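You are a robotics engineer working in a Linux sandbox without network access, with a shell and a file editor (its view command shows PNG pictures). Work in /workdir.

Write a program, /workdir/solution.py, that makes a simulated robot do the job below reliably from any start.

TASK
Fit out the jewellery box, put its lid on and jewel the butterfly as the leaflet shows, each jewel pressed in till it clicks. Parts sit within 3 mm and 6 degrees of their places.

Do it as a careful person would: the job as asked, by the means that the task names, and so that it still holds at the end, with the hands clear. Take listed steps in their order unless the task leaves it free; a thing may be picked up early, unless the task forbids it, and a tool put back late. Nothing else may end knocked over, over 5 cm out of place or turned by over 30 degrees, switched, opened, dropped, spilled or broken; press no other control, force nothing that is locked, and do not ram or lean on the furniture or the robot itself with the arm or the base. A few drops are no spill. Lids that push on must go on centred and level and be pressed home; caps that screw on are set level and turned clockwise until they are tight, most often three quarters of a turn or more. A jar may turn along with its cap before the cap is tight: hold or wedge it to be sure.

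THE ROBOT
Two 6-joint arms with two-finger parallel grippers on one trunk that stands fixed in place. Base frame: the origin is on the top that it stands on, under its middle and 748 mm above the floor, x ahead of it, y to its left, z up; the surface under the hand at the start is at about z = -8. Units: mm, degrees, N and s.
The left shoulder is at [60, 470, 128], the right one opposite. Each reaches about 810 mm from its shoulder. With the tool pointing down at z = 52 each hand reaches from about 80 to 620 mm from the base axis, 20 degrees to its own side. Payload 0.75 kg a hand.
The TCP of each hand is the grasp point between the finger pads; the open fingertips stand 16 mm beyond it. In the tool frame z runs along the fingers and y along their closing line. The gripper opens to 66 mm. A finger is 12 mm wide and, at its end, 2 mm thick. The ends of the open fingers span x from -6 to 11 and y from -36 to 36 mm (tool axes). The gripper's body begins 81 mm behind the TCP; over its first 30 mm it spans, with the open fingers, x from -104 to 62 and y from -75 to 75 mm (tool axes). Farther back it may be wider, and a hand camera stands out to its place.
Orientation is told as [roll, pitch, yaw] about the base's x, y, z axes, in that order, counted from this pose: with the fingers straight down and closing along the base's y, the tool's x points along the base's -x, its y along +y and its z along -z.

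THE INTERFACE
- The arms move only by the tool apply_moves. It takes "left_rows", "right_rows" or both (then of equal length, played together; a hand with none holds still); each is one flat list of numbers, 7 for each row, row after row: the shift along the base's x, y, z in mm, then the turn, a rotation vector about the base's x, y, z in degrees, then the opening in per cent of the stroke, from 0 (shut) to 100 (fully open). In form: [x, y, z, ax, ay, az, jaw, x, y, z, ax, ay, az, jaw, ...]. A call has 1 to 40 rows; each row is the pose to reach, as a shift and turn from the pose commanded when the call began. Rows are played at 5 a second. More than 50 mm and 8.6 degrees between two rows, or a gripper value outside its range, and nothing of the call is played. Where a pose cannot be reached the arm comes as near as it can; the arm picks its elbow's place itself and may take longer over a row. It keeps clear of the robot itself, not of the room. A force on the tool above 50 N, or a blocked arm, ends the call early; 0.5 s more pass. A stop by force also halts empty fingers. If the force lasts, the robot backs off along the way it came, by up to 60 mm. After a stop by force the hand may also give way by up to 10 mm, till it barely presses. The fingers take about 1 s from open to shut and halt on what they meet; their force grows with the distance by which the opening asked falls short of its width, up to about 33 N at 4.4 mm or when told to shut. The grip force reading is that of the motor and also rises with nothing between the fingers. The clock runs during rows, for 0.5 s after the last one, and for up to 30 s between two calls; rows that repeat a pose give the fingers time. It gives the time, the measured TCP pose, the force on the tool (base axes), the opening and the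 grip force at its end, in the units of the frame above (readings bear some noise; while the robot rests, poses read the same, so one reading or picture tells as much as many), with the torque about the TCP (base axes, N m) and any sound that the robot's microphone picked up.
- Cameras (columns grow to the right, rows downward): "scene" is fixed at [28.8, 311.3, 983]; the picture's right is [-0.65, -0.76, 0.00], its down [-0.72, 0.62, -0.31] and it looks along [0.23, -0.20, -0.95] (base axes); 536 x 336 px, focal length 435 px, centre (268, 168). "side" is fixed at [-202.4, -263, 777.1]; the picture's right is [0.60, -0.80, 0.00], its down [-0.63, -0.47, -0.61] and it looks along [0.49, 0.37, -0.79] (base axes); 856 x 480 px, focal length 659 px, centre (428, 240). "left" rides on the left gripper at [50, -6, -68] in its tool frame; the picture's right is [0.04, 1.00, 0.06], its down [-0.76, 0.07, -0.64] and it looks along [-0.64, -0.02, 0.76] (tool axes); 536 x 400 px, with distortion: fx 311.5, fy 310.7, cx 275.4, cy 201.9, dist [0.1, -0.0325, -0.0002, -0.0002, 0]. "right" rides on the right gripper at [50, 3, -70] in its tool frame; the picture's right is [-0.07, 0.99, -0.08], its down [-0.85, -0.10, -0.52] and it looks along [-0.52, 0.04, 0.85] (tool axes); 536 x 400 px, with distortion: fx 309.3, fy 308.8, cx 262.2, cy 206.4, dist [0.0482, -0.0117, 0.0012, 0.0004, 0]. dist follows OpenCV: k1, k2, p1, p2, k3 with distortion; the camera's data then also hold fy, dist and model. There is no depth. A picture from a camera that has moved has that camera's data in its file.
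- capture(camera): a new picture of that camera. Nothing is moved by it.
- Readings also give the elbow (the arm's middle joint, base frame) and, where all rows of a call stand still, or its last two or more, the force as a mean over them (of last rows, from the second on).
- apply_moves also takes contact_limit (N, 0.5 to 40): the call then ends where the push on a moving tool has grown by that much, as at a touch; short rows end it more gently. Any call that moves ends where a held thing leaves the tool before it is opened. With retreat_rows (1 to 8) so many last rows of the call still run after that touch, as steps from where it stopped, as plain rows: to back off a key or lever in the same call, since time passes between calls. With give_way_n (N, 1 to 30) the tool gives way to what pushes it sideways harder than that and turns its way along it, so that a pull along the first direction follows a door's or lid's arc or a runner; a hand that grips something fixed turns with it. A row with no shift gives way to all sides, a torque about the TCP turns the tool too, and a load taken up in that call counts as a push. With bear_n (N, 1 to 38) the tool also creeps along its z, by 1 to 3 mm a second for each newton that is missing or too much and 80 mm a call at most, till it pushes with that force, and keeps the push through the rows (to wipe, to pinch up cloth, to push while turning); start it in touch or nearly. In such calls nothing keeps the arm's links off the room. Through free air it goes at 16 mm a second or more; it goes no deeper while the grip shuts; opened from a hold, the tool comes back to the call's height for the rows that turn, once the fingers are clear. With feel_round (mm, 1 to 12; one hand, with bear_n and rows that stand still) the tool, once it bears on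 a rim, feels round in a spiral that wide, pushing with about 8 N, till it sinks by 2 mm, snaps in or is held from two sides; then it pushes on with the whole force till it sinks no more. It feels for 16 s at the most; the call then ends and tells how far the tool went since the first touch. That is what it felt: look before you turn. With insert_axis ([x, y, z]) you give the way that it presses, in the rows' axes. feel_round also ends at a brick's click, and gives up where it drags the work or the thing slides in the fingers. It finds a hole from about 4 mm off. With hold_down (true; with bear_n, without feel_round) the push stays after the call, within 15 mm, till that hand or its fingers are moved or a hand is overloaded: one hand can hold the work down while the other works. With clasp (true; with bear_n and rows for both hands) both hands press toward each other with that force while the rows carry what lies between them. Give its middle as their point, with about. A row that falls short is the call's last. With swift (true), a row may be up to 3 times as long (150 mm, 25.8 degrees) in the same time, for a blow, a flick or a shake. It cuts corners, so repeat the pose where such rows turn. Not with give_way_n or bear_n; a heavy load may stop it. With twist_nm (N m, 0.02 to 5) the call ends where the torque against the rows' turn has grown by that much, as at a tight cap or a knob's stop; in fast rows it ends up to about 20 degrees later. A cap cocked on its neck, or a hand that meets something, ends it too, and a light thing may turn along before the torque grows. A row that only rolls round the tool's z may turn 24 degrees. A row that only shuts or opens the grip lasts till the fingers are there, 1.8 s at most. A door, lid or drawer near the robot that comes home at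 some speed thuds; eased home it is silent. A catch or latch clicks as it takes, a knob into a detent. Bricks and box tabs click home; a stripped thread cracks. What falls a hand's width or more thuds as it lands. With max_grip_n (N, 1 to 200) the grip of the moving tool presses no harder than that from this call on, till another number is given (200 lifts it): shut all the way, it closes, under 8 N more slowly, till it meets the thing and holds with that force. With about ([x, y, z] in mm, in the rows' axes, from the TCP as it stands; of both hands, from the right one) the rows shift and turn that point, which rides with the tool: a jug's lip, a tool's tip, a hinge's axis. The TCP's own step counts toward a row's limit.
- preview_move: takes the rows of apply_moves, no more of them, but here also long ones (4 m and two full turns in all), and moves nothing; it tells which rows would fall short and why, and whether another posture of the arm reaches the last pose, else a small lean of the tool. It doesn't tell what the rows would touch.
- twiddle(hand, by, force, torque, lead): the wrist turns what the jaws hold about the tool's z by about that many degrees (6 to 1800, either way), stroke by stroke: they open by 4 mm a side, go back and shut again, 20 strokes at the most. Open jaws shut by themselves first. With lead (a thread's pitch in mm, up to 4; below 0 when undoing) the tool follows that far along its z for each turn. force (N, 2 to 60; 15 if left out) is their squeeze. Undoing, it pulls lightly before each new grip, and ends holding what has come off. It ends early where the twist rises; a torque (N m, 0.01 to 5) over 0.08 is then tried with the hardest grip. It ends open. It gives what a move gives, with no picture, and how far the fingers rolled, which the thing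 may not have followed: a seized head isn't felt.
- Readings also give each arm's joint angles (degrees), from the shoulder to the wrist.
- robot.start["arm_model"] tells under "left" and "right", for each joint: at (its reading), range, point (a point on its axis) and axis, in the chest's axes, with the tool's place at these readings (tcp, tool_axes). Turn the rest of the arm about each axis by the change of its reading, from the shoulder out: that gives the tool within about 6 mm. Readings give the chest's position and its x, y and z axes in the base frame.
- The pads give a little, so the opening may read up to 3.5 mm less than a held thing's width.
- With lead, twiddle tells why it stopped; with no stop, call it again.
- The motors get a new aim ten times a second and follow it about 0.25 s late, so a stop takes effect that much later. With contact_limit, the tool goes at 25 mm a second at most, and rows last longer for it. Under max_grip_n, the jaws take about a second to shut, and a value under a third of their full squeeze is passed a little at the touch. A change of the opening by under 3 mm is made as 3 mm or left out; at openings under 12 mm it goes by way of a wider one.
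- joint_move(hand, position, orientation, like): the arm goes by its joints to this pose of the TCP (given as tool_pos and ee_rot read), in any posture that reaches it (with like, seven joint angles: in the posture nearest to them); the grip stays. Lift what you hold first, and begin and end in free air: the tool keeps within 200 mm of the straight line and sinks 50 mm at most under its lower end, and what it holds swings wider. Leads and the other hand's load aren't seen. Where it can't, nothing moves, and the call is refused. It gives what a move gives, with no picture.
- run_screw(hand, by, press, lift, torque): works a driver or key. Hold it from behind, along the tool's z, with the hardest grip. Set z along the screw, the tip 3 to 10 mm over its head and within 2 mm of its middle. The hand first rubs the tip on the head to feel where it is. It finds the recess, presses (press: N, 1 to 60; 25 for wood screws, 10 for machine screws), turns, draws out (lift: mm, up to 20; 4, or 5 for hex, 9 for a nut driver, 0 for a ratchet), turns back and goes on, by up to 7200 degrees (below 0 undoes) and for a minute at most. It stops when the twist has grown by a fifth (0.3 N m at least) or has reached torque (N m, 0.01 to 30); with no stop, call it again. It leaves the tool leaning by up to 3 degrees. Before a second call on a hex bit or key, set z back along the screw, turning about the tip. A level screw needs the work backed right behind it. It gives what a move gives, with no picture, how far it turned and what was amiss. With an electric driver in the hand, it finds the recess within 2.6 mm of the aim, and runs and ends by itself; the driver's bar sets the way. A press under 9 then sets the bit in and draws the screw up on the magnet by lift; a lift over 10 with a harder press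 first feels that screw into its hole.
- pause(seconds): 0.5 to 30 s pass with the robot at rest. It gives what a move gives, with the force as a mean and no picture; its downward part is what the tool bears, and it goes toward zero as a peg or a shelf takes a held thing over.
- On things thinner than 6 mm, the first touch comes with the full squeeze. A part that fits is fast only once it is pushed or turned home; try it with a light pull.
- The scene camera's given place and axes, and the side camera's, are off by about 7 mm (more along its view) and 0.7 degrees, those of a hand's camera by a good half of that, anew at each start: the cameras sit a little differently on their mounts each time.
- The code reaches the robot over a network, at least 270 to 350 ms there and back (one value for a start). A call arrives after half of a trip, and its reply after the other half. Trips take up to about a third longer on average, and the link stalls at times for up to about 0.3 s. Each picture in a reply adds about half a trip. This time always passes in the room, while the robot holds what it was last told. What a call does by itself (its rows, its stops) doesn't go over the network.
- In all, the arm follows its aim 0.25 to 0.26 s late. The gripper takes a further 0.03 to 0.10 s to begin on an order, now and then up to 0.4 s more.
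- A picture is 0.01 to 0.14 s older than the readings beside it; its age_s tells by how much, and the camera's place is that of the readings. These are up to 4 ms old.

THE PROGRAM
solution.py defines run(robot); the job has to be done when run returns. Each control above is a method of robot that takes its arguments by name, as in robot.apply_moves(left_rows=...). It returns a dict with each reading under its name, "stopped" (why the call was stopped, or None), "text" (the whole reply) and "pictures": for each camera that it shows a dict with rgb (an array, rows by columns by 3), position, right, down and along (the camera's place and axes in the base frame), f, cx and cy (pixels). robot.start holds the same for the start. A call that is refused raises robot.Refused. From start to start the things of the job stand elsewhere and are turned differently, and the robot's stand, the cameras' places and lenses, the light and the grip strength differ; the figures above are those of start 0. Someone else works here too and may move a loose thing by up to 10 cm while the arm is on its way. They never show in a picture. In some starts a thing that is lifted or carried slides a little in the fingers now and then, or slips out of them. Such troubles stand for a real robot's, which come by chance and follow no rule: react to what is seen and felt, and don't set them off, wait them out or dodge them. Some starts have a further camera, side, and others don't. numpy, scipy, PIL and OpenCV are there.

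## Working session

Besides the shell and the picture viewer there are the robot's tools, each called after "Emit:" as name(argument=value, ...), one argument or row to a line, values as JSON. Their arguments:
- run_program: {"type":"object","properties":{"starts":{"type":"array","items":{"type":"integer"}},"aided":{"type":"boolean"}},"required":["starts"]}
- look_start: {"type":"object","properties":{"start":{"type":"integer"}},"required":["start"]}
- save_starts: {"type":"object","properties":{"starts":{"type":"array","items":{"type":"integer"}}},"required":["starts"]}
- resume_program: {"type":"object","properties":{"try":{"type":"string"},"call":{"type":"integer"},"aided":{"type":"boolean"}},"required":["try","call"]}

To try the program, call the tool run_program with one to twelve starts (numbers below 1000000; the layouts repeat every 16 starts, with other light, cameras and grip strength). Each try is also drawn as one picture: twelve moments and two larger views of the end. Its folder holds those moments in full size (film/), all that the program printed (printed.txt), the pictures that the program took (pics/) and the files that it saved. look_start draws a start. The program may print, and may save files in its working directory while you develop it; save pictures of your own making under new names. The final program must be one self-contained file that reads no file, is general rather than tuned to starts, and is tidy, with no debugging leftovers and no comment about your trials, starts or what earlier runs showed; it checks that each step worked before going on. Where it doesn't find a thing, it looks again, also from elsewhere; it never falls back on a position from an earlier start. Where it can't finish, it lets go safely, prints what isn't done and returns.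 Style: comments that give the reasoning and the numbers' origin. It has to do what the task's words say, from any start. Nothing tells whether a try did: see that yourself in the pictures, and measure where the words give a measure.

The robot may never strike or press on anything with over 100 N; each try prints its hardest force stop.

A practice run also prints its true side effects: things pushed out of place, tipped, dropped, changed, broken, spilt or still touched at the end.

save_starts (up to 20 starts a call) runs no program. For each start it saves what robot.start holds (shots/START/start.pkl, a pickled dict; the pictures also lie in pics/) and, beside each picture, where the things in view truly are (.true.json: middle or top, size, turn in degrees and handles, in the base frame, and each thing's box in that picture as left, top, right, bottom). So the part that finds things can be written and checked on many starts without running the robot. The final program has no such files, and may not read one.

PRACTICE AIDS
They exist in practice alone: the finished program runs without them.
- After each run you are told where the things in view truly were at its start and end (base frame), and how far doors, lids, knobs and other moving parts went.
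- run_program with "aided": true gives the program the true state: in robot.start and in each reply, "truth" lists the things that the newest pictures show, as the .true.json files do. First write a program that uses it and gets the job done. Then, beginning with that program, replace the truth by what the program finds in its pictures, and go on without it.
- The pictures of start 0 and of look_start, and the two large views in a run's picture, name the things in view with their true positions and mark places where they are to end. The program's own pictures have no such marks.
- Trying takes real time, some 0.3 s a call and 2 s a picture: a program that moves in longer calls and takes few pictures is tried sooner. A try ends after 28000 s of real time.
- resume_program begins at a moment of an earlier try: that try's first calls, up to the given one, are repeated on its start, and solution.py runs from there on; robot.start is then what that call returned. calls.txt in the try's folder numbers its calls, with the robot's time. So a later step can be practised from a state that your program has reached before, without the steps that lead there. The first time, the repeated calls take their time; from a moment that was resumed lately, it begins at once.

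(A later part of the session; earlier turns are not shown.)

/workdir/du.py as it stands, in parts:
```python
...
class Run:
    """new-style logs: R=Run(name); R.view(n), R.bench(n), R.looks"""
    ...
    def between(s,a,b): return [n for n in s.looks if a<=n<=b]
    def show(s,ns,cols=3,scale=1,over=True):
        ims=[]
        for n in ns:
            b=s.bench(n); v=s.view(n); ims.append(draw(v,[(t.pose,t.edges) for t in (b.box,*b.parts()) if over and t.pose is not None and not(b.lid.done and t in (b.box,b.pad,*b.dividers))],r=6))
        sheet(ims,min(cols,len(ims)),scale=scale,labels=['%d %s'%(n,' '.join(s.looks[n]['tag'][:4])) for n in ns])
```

```bash
cd /workdir && awk '/===== 3 /,/===== 5 /' runs/022_start75/notes.txt | cut -c1-200 | grep -v "track ring\|track lid" | head -120
```

```text
246 640s ===== 3 ring pad
251 652s inspect right True ['ring pad'] [ 369.  -125.8   25. ] y-13 t2 TRUE purple ri [ 370 -126   25] y166 t0 
251 652s plan right lean 0 at [0.  0.  2.5] cost 0.48 open 55.00 VIA TABLE 0.6s
260 672s lower from [-0.2  1.6  0.7] to [-0.2  1.6  0.7] push 4.30
262 674s check_hold gap 32.00 0.85/116 [ 0.9  0.1 -0.1  0.2 -0.9  0.3]  slid [0.9 0.1 0.6] [ 0.2 -0.8  0.3] TRUE purple ri [ 370 -126   25] y166 t0
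265 683s check_hold gap 32.00 0.85/116 [-0.  -0.1  0.1  0.1  0.   0.1]  slid [ 0.9 -0.   0.6] [ 0.3 -0.8  0.4] TRUE purple ri [142 -28  37] y110 t0
270 692s lower from [ 0.2 -0.5  7. ] to [-1.2 -2.2  2.5] push 18.10
278 714s inspect left True ['ring pad'] [141.8 -27.2  13. ] y-70 t1 TRUE purple ri [143 -26  14] y110 t0 
278 714s plan left lean 0 at [0.  0.  2.5] cost 0.58 open 55.00 direct 0.1s
289 740s lower from [ 0.5 -0.4  0.3] to [ 0.5 -0.4  0.3] push 5.40
291 742s check_hold gap 32.00 0.76/99 [-0.1 -0.  -1.7 -0.1  0.6 -0.1]  slid [-0.5 -0.  -1.3] [-0.1  0.6 -0.1] TRUE purple ri [143 -25  14] y110 t0
294 751s check_hold gap 32.00 0.62/81 [ 0.   0.1  0.8  0.1  1.4 -0.1]  slid [-0.4  0.  -0.5] [ 0.   2.  -0.2] TRUE purple ri [342 161 110] y-16 t0
294 751s track box 3 True 1.00/156 [-0.   0.5  0.1  0.  -0.   0. ]
296 755s check_hold gap 32.00 0.63/82 [ 0.5 -0.1 -0.7 -0.1  0.9 -0.2]  slid [ 0.2 -0.  -1.2] [-0.1  2.9 -0.4] TRUE purple ri [344 163  72] y-16 t2
296 755s track box 1 True 0.94/113 [ 0.1 -0.2 -0.2  0.  -0.  -0.1]
301 771s lower from [ 3.9 -4.3  9.3] to [ 3.7 -4.4  9.2] push 13.80
304 778s check_hold gap 32.40 0.30/42 [ 0.1 -0.1  6.  -0.1 -0.1  0.2] UNSEEN slid [ 0.2 -0.  -1.2] [-0.1  2.9 -0.4] TRUE purple ri [343 159 116] y-17 t45
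304 778s track box 3 True 1.00/154 [ 0.1 -0.5  0.1  0.  -0.   0.2]
306 781s check_hold gap 32.40 0.30/42 [-0.1 -0.1  6.4 -0.  -0.5 -0.1] UNSEEN slid [ 0.2 -0.  -1.2] [-0.1  2.9 -0.4] TRUE purple ri [342 159  74] y-17 t45
306 781s track box 1 True 0.95/109 [-0.1 -0.1  0.  -0.  -0.   0. ]
306 781s TROUBLE the ring pad has shifted in the fingers
309 790s check_hold gap 32.40 0.25/35 [  0.5   0.1   5.6  -0.  -15.4   0.1] UNSEEN slid [ 0.2 -0.  -1.2] [-0.1  2.9 -0.4] TRUE purple ri [176 200  42] y89 t45
311 795s lower from [ 0.2  1.3 10.5] to [ 0.1  1.5 10.5] push 16.50
319 810s inspect left True ['ring pad'] [189.2 198.2  12.4] y89 t1 TRUE purple ri [192 199  14] y89 t0 
319 810s plan left lean 0 at [0.  0.  2.5] cost 0.56 open 55.00 direct 0.3s
329 841s lower from [0.6 0.2 0.2] to [0.6 0.2 0.2] push 3.20
331 843s check_hold gap 32.00 0.80/109 [ 0.7  0.  -0.  -0.1  0.6 -0.2]  slid [0.1 0.  0.2] [-0.1  0.4 -0.2] TRUE purple ri [192 199  14] y89 t0
334 852s check_hold gap 32.00 0.66/90 [ 0.2  0.  -0.1  0.1  1.  -0.1]  slid [0.4 0.  0.1] [-0.1  1.3 -0.3] TRUE purple ri [344 163 110] y164 t1
334 852s track box 3 True 1.00/157 [-0.   0.1 -0.2  0.  -0.  -0. ]
336 855s check_hold gap 32.00 0.56/76 [ 0.2  0.  -0.4 -0.2  0.8 -0. ]  slid [ 0.7  0.1 -0.3] [-0.3  2.1 -0.3] TRUE purple ri [344 164  72] y164 t1
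336 855s track box 1 True 0.95/115 [ 0.2 -0.3  0.2 -0.  -0.   0. ]
340 869s lower from [ 1.6 -1.7  3.1] to [ 0.9 -1.2  0.6] push 4.10
348 884s track box 3 True 0.95/374 [-0.3 -0.4 -0.1 -0.   0.   0.1]
348 884s in_box 0.82/166 [ 1.8  1.7  2.2 -0.3  0.1 -0.1]
348 884s inspect left True ['ring pad'] [343.3 165.1  23.5] y-16 t0 TRUE purple ri [346 165  24] y164 t0 off [ 1.8  1.7  2.2 -0.3  0.1 -0.1]
352 893s track box 3 True 1.00/173 [ 0.2  0.5 -0.2  0.  -0.  -0.1]
359 906s lower from [ 0.2 -0.3  8.6] to [-0.1 -2.1 -5.1] push 12.90
361 909s press push 9.40 off [ 2.1 -0.1 -4.9] clicks 0
362 912s push_home ring pad ok
368 922s track box 3 True 0.94/352 [-0.  -0.2  0.1 -0.   0.   0.1]
368 922s in_box 0.84/172 [ 3.1  1.7  2.1 -0.2  0.   0.5]
368 922s inspect left True ['ring pad'] [344.7 165.   23.3] y-15 t0 TRUE purple ri [348 165  24] y165 t0 off [ 3.1  1.7  2.1 -0.2  0.   0.5]
368 922s plan left lean 0 at [0.  0.  2.5] cost 58.68 open 55.00 direct 0.2s
377 949s lower from [-0.7  2.4  0.7] to [-0.7  2.4  0.7] push 9.30
379 955s check_hold gap 35.50 0.47/66 [ -2.1   0.    2.6  -0.1 -10.6   0.5]  slid [-2.7  0.   3.4] [ -0.1 -10.8   0.5] TRUE purple ri [349 165  24] y164 t0
383 969s check_hold gap 35.50 0.43/54 [-0.9  0.1  1.5 -0.  -1.3 -0.1] UNSEEN slid [-2.7  0.   3.4] [ -0.1 -10.8   0.5] TRUE purple ri [346 165 114] y-15 t10
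383 969s track box 3 True 0.97/146 [-7.   2.4  0.2  0.   0.   0.1]
385 972s check_hold gap 35.50 0.53/75 [ 1.4  0.2 -2.8 -0.3 10.8 -0.1]  slid [0.6 0.4 0.9] [-0.3 -0.1  0.4] TRUE purple ri [340 167  76] y-16 t10
385 972s track box 1 True 0.98/118 [ 0.1 -0.   0.  -0.  -0.  -0. ]
393 998s lower from [ 1.8 -3.4  9.4] to [ 1.5 -1.8  8.5] push 12.40
396 1004s check_hold gap 35.50 0.36/51 [ 0.1  0.  -0.2  0.   0.1  0.1] UNSEEN slid [0.6 0.4 0.9] [-0.3 -0.1  0.4] TRUE purple ri [338 164 112] y-16 t1
396 1004s track box 3 True 0.99/157 [-0.  -0.3 -0.2  0.  -0.   0.1]
398 1007s check_hold gap 35.50 0.38/54 [ 0.2  0.1 -0.2 -0.1  0.2  0.1] UNSEEN slid [0.6 0.4 0.9] [-0.3 -0.1  0.4] TRUE purple ri [338 164  73] y-15 t1
398 1007s track box 1 True 0.97/112 [-0.  -0.  -0.  -0.  -0.   0.1]
398 1007s TROUBLE the ring pad has shifted in the fingers
401 1016s check_hold gap 35.50 0.64/90 [ 0.4 -0.1 -0.7 -0.   0.1 -0.1]  slid [1.  0.3 0.2] [-0.3  0.   0.3] TRUE purple ri [173 221  36] y90 t1
404 1022s lower from [-0.3 -0.3  5.7] to [-1.3  0.4  2.7] push 16.40
412 1038s inspect left True ['ring pad'] [170.2 223.4  11.9] y92 t1 TRUE purple ri [174 223  14] y92 t0 
412 1038s plan left lean 0 at [0.  0.  2.5] cost 0.23 open 55.00 direct 0.3s
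421 1066s lower from [ 0.3 -0.3  0.1] to [ 0.3 -0.3  0.1] push 5.30
423 1072s check_hold gap 35.50 0.64/87 [ 0.4 -0.2  0.   0.   0.3 -0.2]  slid [ 0.1 -0.2  0.1] [ 0.   0.3 -0.2] TRUE purple ri [174 225  14] y92 t0
426 1080s check_hold gap 35.50 0.43/58 [ 0.   0.1 -0.  -0.1  0.3 -0.1] UNSEEN slid [ 0.1 -0.2  0.1] [ 0.   0.3 -0.2] TRUE purple ri [336 164 110] y164 t1
426 1080s track box 3 True 0.99/154 [ 0.7  0.   0.   0.  -0.  -0.1]
428 1084s check_hold gap 35.50 0.47/64 [ 0.4  0.1 -0.5 -0.1  1.1 -0.1]  slid [ 0.6 -0.1 -0.4] [-0.1  1.4 -0.3] TRUE purple ri [336 165  72] y164 t1
428 1084s track box 1 True 0.96/114 [-0.3 -0.   0.  -0.  -0.   0. ]
434 1102s check_hold gap 35.50 0.46/62 [-0.2  0.2  0.  -0.1  0.2  0.3] UNSEEN slid [ 0.6 -0.1 -0.4] [-0.1  1.4 -0.3] TRUE purple ri [335 164 111] y164 t2
434 1102s track box 3 True 1.00/152 [ 0.   0.   0.1  0.  -0.  -0.1]
436 1106s check_hold gap 35.50 0.45/60 [ 0.2  0.1 -0.5 -0.   0.8  0.1] UNSEEN slid [ 0.6 -0.1 -0.4] [-0.1  1.4 -0.3] TRUE purple ri [335 164  74] y164 t2
436 1106s track box 1 True 0.96/112 [ 0.2 -0.2 -0.  -0.  -0.   0.1]
436 1106s TROUBLE the ring pad has shifted in the fingers
439 1114s check_hold gap 35.50 0.64/86 [ 0.  -0.1 -0.3 -0.2 -0.5  0.1]  slid [ 0.6 -0.2 -0.8] [-0.3  0.9 -0.2] TRUE purple ri [174 219  37] y-90 t2
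443 1122s lower from [0.2 0.5 5.7] to [-1.3  3.9  1.9] push 19.70
451 1138s inspect left True ['ring pad'] [172.1 212.5  12.2] y92 t1 TRUE purple ri [175 213  14] y-88 t0 
451 1138s plan left lean 0 at [0.  0.  2.5] cost 0.63 open 55.00 direct 0.3s
459 1157s lower from [-0.2  0.9  0.3] to [-0.2  0.9  0.3] push 6.00
461 1163s check_hold gap 35.50 0.63/86 [ 1.1 -0.2 -0.7  0.1  1.1 -0.4]  slid [ 1.4 -0.2 -0.4] [ 0.1  1.1 -0.4] TRUE purple ri [174 210  14] y-88 t0
464 1172s check_hold gap 35.50 0.44/60 [-0.1  0.1  0.1 -0.   0.6 -0.1] UNSEEN slid [ 1.4 -0.2 -0.4] [ 0.1  1.1 -0.4] TRUE purple ri [336 166 109] y164 t0
464 1172s track box 3 True 1.00/154 [ 0.3  0.1 -0.2  0.  -0.  -0. ]
466 1175s check_hold gap 35.50 0.45/61 [ 0.3  0.  -0.3  0.   1.4 -0.1] UNSEEN slid [ 1.4 -0.2 -0.4] [ 0.1  1.1 -0.4] TRUE purple ri [336 165  72] y164 t1
466 1175s track box 1 True 0.96/112 [-0.5 -0.1  0.1 -0.  -0.   0. ]
472 1194s check_hold gap 35.50 0.42/58 [-0.   0.1  0.2  0.   1.1  0.2] UNSEEN slid [ 1.4 -0.2 -0.4] [ 0.1  1.1 -0.4] TRUE purple ri [335 164 112] y164 t2
472 1194s track box 3 True 0.99/153 [ 0.4 -0.1  0.   0.  -0.  -0.1]
474 1197s check_hold gap 35.50 0.40/55 [ 0.2  0.1 -0.2 -0.1  1.7 -0. ] UNSEEN slid [ 1.4 -0.2 -0.4] [ 0.1  1.1 -0.4] TRUE purple ri [337 165  72] y164 t2
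474 1197s track box 1 True 0.96/113 [ 0.1 -0.1 -0.2 -0.  -0.   0.1]
474 1197s TROUBLE the ring pad has shifted in the fingers
477 1206s check_hold gap 35.50 0.59/81 [ 0.2 -0.  -0.4 -0.2  0.9  0.2]  slid [ 1.8 -0.2 -0.8] [-0.1  2.  -0.2] TRUE purple ri [174 219  39] y-90 t2
480 1212s lower from [0.4 0.2 5.4] to [-0.3  1.8  2. ] push 11.00
488 1227s inspect left True ['ring pad'] [170.9 214.7  12.4] y-88 t1 TRUE purple ri [174 215  14] y-89 t0 
488 1227s plan left lean 0 at [0.  0.  2.5] cost 0.44 open 55.00 direct 0.3s
497 1249s lower from [-0.3  0.  -0.6] to [-0.3  0.  -0.6] push 5.80
499 1255s check_hold gap 35.50 0.63/85 [ 0.1 -0.2 -0.5  0.2  1.1 -0.5]  slid [ 0.6 -0.2 -1.1] [ 0.2  1.  -0.5] TRUE purple ri [174 213  14] y-88 t0
502 1264s check_hold gap 35.50 0.42/57 [-0.1  0.1  0.  -0.1  0.2 -0.2] UNSEEN slid [ 0.6 -0.2 -1.1] [ 0.2  1.  -0.5] TRUE purple ri [335 167 108] y164 t0
502 1264s track box 3 True 0.99/151 [-0.6  0.1  0.2  0.  -0.   0. ]
504 1267s check_hold gap 35.50 0.48/64 [ 0.2  0.1 -0.3 -0.   1.2 -0.2]  slid [ 0.9 -0.1 -1.4] [ 0.1  2.2 -0.6] TRUE purple ri [336 165  73] y164 t1
504 1267s track box 1 True 0.94/112 [ 0.4 -0.1  0.  -0.  -0.  -0. ]
513 1294s check_hold gap 35.50 0.45/59 [-0.1  0.1  0.2 -0.1  1.9  0.3] UNSEEN slid [ 0.9 -0.1 -1.4] [ 0.1  2.2 -0.6] TRUE purple ri [337 164 110] y164 t2
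513 1294s track box 3 True 0.99/151 [ 0.3  0.2  0.2  0.  -0.  -0.1]
515 1297s check_hold gap 35.50 0.46/61 [ 0.2  0.  -0.1 -0.1  2.4  0.1] UNSEEN slid [ 0.9 -0.1 -1.4] [ 0.1  2.2 -0.6] TRUE purple ri [336 164  73] y164 t2
515 1297s track box 1 True 0.97/111 [-0.3  0.1 -0.3 -0.  -0.   0.1]
515 1297s TROUBLE the ring pad has shifted in the fingers
518 1306s check_hold gap 35.50 0.58/77 [ 0.  -0.1  0.  -0.3  1.3  0.3]  slid [ 1.  -0.2 -1.4] [-0.2  3.5 -0.4] TRUE purple ri [172 217  38] y-91 t2
522 1314s lower from [-1.5  0.7  6.3] to [-1.7  2.6  1.6] push 19.20
530 1329s inspect left True ['ring pad'] [171.7 214.   12.3] y-89 t1 TRUE purple ri [175 214  14] y-89 t0 
530 1329s plan left lean 0 at [0.  0.  2.5] cost 0.53 open 55.00 direct 0.3s
539 1352s lower from [-0.4  0.1 -0.2] to [-0.4  0.1 -0.2] push 5.10
541 1358s check_hold gap 35.50 0.62/82 [ 0.4 -0.2 -0.8  0.2  1.6 -0.3]  slid [ 1.  -0.2 -1. ] [ 0.2  1.5 -0.3] TRUE purple ri [174 213  14] y-89 t0
544 1366s check_hold gap 35.50 0.43/58 [-0.1  0.1  0.2 -0.1  0.7 -0.1] UNSEEN slid [ 1.  -0.2 -1. ] [ 0.2  1.5 -0.3] TRUE purple ri [336 165 111] y164 t1
544 1366s track box 3 True 0.99/152 [ 0.  -0.2 -0.2  0.  -0.  -0. ]
546 1370s check_hold gap 35.50 0.48/63 [ 0.2  0.1 -0.3  0.   1.1 -0. ]  slid [ 1.3 -0.1 -1.2] [ 0.2  2.6 -0.3] TRUE purple ri [335 164  72] y164 t1
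546 1370s track box 1 True 0.96/111 [ 0.  -0.2  0.1 -0.  -0.  -0. ]
552 1388s check_hold gap 35.50 0.45/59 [-0.1  0.1 -0.  -0.1  1.9  0.4] UNSEEN slid [ 1.3 -0.1 -1.2] [ 0.2  2.6 -0.3] TRUE purple ri [336 164 111] y164 t2
552 1388s track box 3 True 0.99/153 [ 0.1 -0.   0.2  0.  -0.   0.1]
554 1392s check_hold gap 35.50 0.48/63 [ 0.2  0.1 -0.5 -0.1  2.6  0.2]  slid [ 1.8 -0.1 -1.8] [ 0.1  5.2 -0.1] TRUE purple ri [335 163  73] y164 t2
554 1392s track box 1 True 0.97/113 [-0.1 -0.1 -0.2  0.  -0.  -0. ]
561 1412s lower from [-0.4 -2.9  9.2] to [-0.4 -1.2  2.4] push 14.30
569 1426s track box 3 True 0.95/358 [-0.3 -0.6  0.1 -0.   0.   0. ]
569 1426s in_box 0.79/161 [-0.3 -0.   1.1  0.3 -0.   2.5]
569 1426s inspect left True ['ring pad'] [334.5 165.2  22.5] y-13 t0 TRUE purple ri [337 164  24] y167 t0 off [-0.3 -0.   1.1  0.3 -0.   2.5]
573 1436s track box 3 True 1.00/170 [-0.1  0.4 -0.3  0.  -0.   0. ]
581 1452s lower from [0.2 0.1 8.9] to [-0.7 -1.3 -5.3] push 12.00
```

```bash
cd /workdir && awk '/===== 3 /,/===== 5 /' runs/022_start78/notes.txt | cut -c1-200 | head -52
```

```text
259 680s ===== 3 ring pad
264 700s inspect right True ['ring pad'] [ 348.3 -118.5   24.7] y-148 t2 TRUE purple ri [ 348 -122   23] y-148 t0 
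264 700s plan left lean -20 at [-0.  -1.2  3.3] cost 22.96 open 55.00 direct 0.1s
269 719s track ring pad 3 True 0.66/104 [-0.6  0.4  1.1  0.   0.  -0.3]
271 722s track ring pad 1 True 0.64/97 [ 0.1 -0.1 -0.   0.   0.  -0.1]
278 741s lower from [-0.5 -0.3 -0.7] to [-0.5 -0.3 -0.7] push 5.50
280 743s check_hold gap 31.50 0.73/90 [-2.1 -0.1 -2.6 -0.6  1.3 -0.3]  slid [-1.7 -0.1 -3.4] [-0.6  1.4 -0.3] TRUE purple ri [ 349 -121   24] y-148 t0
283 752s check_hold gap 31.50 0.75/93 [ 0.5  0.1 -0.7 -0.4  0.4  0.2]  slid [-1.1  0.  -4.1] [-1.   1.8 -0.2] TRUE purple ri [242 237 111] y95 t1
283 752s track box 3 True 1.00/131 [-0.1  0.3  0.2  0.  -0.  -0. ]
285 756s check_hold gap 31.50 0.73/90 [ 0.  -0.1 -0.  -0.3 -0.1 -0.2]  slid [-1.1 -0.  -4.1] [-1.3  1.7 -0.4] TRUE purple ri [242 238  71] y95 t1
285 756s track box 1 True 1.00/108 [-0.4 -0.3  0.2 -0.  -0.   0. ]
293 780s lower from [0.8 0.4 5.9] to [1.  0.7 0.7] push 4.30
300 795s track box 3 True 0.82/389 [-1.3  1.2 -0.3 -0.  -0.  -0.1]
300 795s in_box 0.82/184 [-0.6 -0.7  2.  -0.  -0.1 -0.7]
300 795s inspect left True ['ring pad'] [241.3 241.6  24.5] y-85 t0 TRUE purple ri [242 239  22] y94 t0 off [-0.6 -0.7  2.  -0.  -0.1 -0.7]
304 803s track box 3 True 0.95/151 [ 0.1  0.  -0.  -0.  -0.  -0.1]
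310 814s lower from [-0.1  0.7 10.3] to [ 0.3 -0.  -4.2] push 8.10
312 818s press push 10.60 off [-0.2  0.4 -4.5] clicks 0
313 821s push_home ring pad ok
318 829s track box 3 True 0.85/308 [-0.2 -0.  -0.1  0.  -0.   0. ]
318 829s in_box 0.83/184 [ 1.2  1.   1.4 -0.2  0.1 -1.8]
318 829s inspect left True ['ring pad'] [243.1 240.1  23.9] y-87 t0 TRUE purple ri [244 237  22] y93 t0 off [ 1.2  1.   1.4 -0.2  0.1 -1.8]
318 829s MARK 
318 829s ===== 4 lid
324 839s track box 4 True 0.92/642 [ 0.3 -0.  -0.2 -0.  -0.  -0.1]
324 839s locate box [271.  243.9  -3.2] y-85 t0 TRUE walnut je [272 241  22] y-85 t0
328 846s inspect left True ['lid'] [310.  541.4  13.2] y-177 t0 TRUE butterfly [312 539  15] y-177 t0 
328 846s plan left lean 0 at [0. 0. 4.] cost 0.05 open 25 direct 0.0s
333 863s track lid 3 True 0.98/172 [ 0.7 -0.1  0.2 -0.   0.   0.1]
335 866s track lid 1 True 0.90/145 [-0.   0.2 -0.2  0.   0.  -0. ]
337 872s lower from [-0.2  0.3  0.3] to [-0.2  0.3  0.3] push 4.00
339 873s check_hold gap 13.30 0.84/113 [-0.3  0.1 -0.1 -0.1 -0.7  0.2]  slid [-0.2  0.1  0.2] [-0.1 -0.8  0.2] TRUE butterfly [312 539  15] y-177 t0
343 890s check_hold gap 13.30 0.84/113 [-0.  -0.  -0.   0.2 -0.  -0.1]  slid [-0.2  0.   0.2] [ 0.  -0.8  0.1] TRUE butterfly [272 241 114] y-85 t0
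345 893s check_hold gap 13.30 0.82/111 [ 0.  0. -0. -0.  0. -0.]  slid [-0.2  0.1  0.2] [ 0.  -0.8  0.1] TRUE butterfly [271 240  75] y-85 t0
350 902s lower from [-0.4  0.9  8.5] to [ 0.3 -2.1  4.3] push 14.10
353 907s check_hold gap 13.30 0.84/112 [-0.1 -0.  -0.2  1.4 -0.3 -0.2]  slid [-0.3 -0.2  0. ] [ 1.4 -1.1 -0.1] TRUE butterfly [272 241 112] y-85 t1
355 911s check_hold gap 13.30 0.84/112 [-0.  -0.   0.  -0.1  0.1 -0. ]  slid [-0.3 -0.1  0.1] [ 1.3 -1.  -0.1] TRUE butterfly [272 241  75] y-85 t1
360 920s lower from [-1.   0.7  8.8] to [ 1.  -1.3  5.5] push 21.80
363 925s check_hold gap 13.30 0.81/109 [-0.   0.  -0.1  0.1 -1.2 -0. ]  slid [-0.5 -0.1 -0.1] [ 1.4 -2.3 -0.2] TRUE butterfly [271 241 114] y-85 t1
365 928s check_hold gap 13.30 0.86/115 [-0.  -0.   0.  -0.1  0.  -0. ]  slid [-0.5 -0.1 -0.1] [ 1.3 -2.2 -0.2] TRUE butterfly [272 241  74] y-85 t1
371 940s lower from [0.  0.2 9. ] to [ 2.1 -1.6  6. ] push 18.90
374 945s check_hold gap 13.30 0.85/114 [-0.  -0.  -0.1  0.1 -0.3 -0. ]  slid [-0.6 -0.2 -0.1] [ 1.4 -2.5 -0.2] TRUE butterfly [272 241 114] y-85 t1
376 948s check_hold gap 13.30 0.81/109 [ 0.   0.   0.  -0.1 -0.  -0. ]  slid [-0.6 -0.1 -0.1] [ 1.3 -2.5 -0.2] TRUE butterfly [272 240  76] y-85 t0
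382 960s lower from [-0.3  0.5  9.2] to [ 0.4 -2.1  5.4] push 16.10
385 965s check_hold gap 13.30 0.85/114 [-0.   0.  -0.   0.1 -0.3 -0.1]  slid [-0.7 -0.1 -0.2] [ 1.4 -2.9 -0.3] TRUE butterfly [272 241 115] y-85 t0
387 968s check_hold gap 13.30 0.84/112 [ 0.   0.   0.  -0.1 -0.1 -0. ]  slid [-0.7 -0.1 -0.2] [ 1.3 -2.9 -0.3] TRUE butterfly [272 240  75] y-85 t0
395 985s lower from [-0.6  1.1  9.2] to [ 1.3 -2.   4.1] push 12.80
398 991s check_hold gap 13.30 0.82/112 [-0.1 -0.  -0.1 -0.2 -1.4 -0.1]  slid [-0.9 -0.1 -0.3] [ 1.1 -4.3 -0.4] TRUE butterfly [271 241 114] y-85 t1
400 994s check_hold gap 13.30 0.84/114 [ 0.   0.   0.  -0.1 -0.   0. ]  slid [-1.  -0.1 -0.3] [ 1.  -4.4 -0.4] TRUE butterfly [270 241  75] y-85 t0
405 1003s lower from [ 0.4 -0.1  9.7] to [ 0.8 -0.9  6. ] push 19.10
408 1008s check_hold gap 13.30 0.84/112 [ 0.   0.  -0.1  0.3 -1.   0.3]  slid [-1.1 -0.1 -0.4] [ 1.4 -5.3 -0.1] TRUE butterfly [273 242 115] y-85 t0
410 1011s check_hold gap 13.30 0.82/110 [ 0.  -0.   0.  -0.1  0.  -0. ]  slid [-1.1 -0.1 -0.4] [ 1.3 -5.3 -0.1] TRUE butterfly [273 240  75] y-85 t1
```

```bash
cd /workdir && export OMP_NUM_THREADS=1 && python3 - <<'E'
from du import *; from sol import *
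R=Run('022_start78')
for n in R.between(255,324):
    print(n,R.looks[n]['tag'][:3],[(np.array(t['centre']),round(t['yaw']),round(t['tilt'])) for t in R.looks[n]['truth'] if 'short' in t['name'] or 'box' in t['name']])
R.show([259,283,285,300,304,318],cols=3)
E
```

```text
257 ['look_at', 'close_views', 'inspect'] [(array([274., 240.,  22.]), -85, 0), (array([271., 269.,  21.]), -175, 0), (array([277., 211.,  21.]), 5, 0)]
259 ['look_at', 'close_views', 'inspect'] [(array([274., 240.,  22.]), -85, 0), (array([271., 269.,  21.]), -175, 0), (array([277., 211.,  21.]), 5, 0)]
262 ['look_at', 'close_views', 'inspect'] [(array([274., 240.,  22.]), -85, 0), (array([271., 269.,  21.]), -175, 0), (array([277., 211.,  21.]), 5, 0)]
264 ['look_at', 'close_views', 'inspect'] [(array([274., 240.,  22.]), -85, 0), (array([271., 269.,  21.]), -175, 0), (array([277., 211.,  21.]), 5, 0)]
269 ['pick', 'carry', 'fit'] [(array([274., 240.,  22.]), -85, 0), (array([271., 269.,  21.]), -175, 0), (array([277., 211.,  21.]), 5, 0)]
271 ['pick', 'carry', 'fit'] [(array([274., 240.,  22.]), -85, 0), (array([271., 269.,  21.]), -175, 0), (array([277., 211.,  21.]), 5, 0)]
280 ['pick', 'carry', 'fit'] [(array([274., 240.,  22.]), -85, 0), (array([271., 269.,  21.]), -175, 0), (array([277., 211.,  21.]), 5, 0)]
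283 ['aim', 'seat', 'carry'] [(array([274., 240.,  22.]), -85, 0), (array([271., 269.,  21.]), -175, 0), (array([277., 211.,  21.]), 5, 0)]
285 ['aim', 'seat', 'carry'] [(array([274., 240.,  22.]), -85, 0), (array([271., 269.,  21.]), -175, 0), (array([277., 211.,  21.]), 5, 0)]
298 ['look_at', 'close_views', 'inspect'] [(array([272., 241.,  22.]), -85, 0), (array([268., 288.,  36.]), -177, 46), (array([275., 212.,  21.]), 5, 0)]
300 ['look_at', 'close_views', 'inspect'] [(array([272., 241.,  22.]), -85, 0), (array([268., 288.,  36.]), -177, 46), (array([275., 212.,  21.]), 5, 0)]
304 ['push_home', 'fit', 'run'] [(array([272., 241.,  22.]), -85, 0), (array([268., 288.,  36.]), -177, 46), (array([275., 212.,  21.]), 5, 0)]
316 ['look_at', 'close_views', 'inspect'] [(array([272., 241.,  22.]), -85, 0), (array([268., 288.,  36.]), -177, 46), (array([275., 212.,  21.]), 5, 0)]
318 ['look_at', 'close_views', 'inspect'] [(array([272., 241.,  22.]), -85, 0), (array([268., 288.,  36.]), -177, 46), (array([275., 212.,  21.]), 5, 0)]
320 ['look_at', 'locate', 'fit'] [(array([272., 241.,  22.]), -85, 0), (array([268., 288.,  36.]), -177, 46), (array([275., 212.,  21.]), 5, 0)]
322 ['look_at', 'close_views', 'locate'] [(array([272., 241.,  22.]), -85, 0), (array([268., 288.,  36.]), -177, 46), (array([275., 212.,  21.]), 5, 0)]
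324 ['look_at', 'close_views', 'locate'] [(array([272., 241.,  22.]), -85, 0), (array([268., 288.,  36.]), -177, 46), (array([275., 212.,  21.]), 5, 0)]
```

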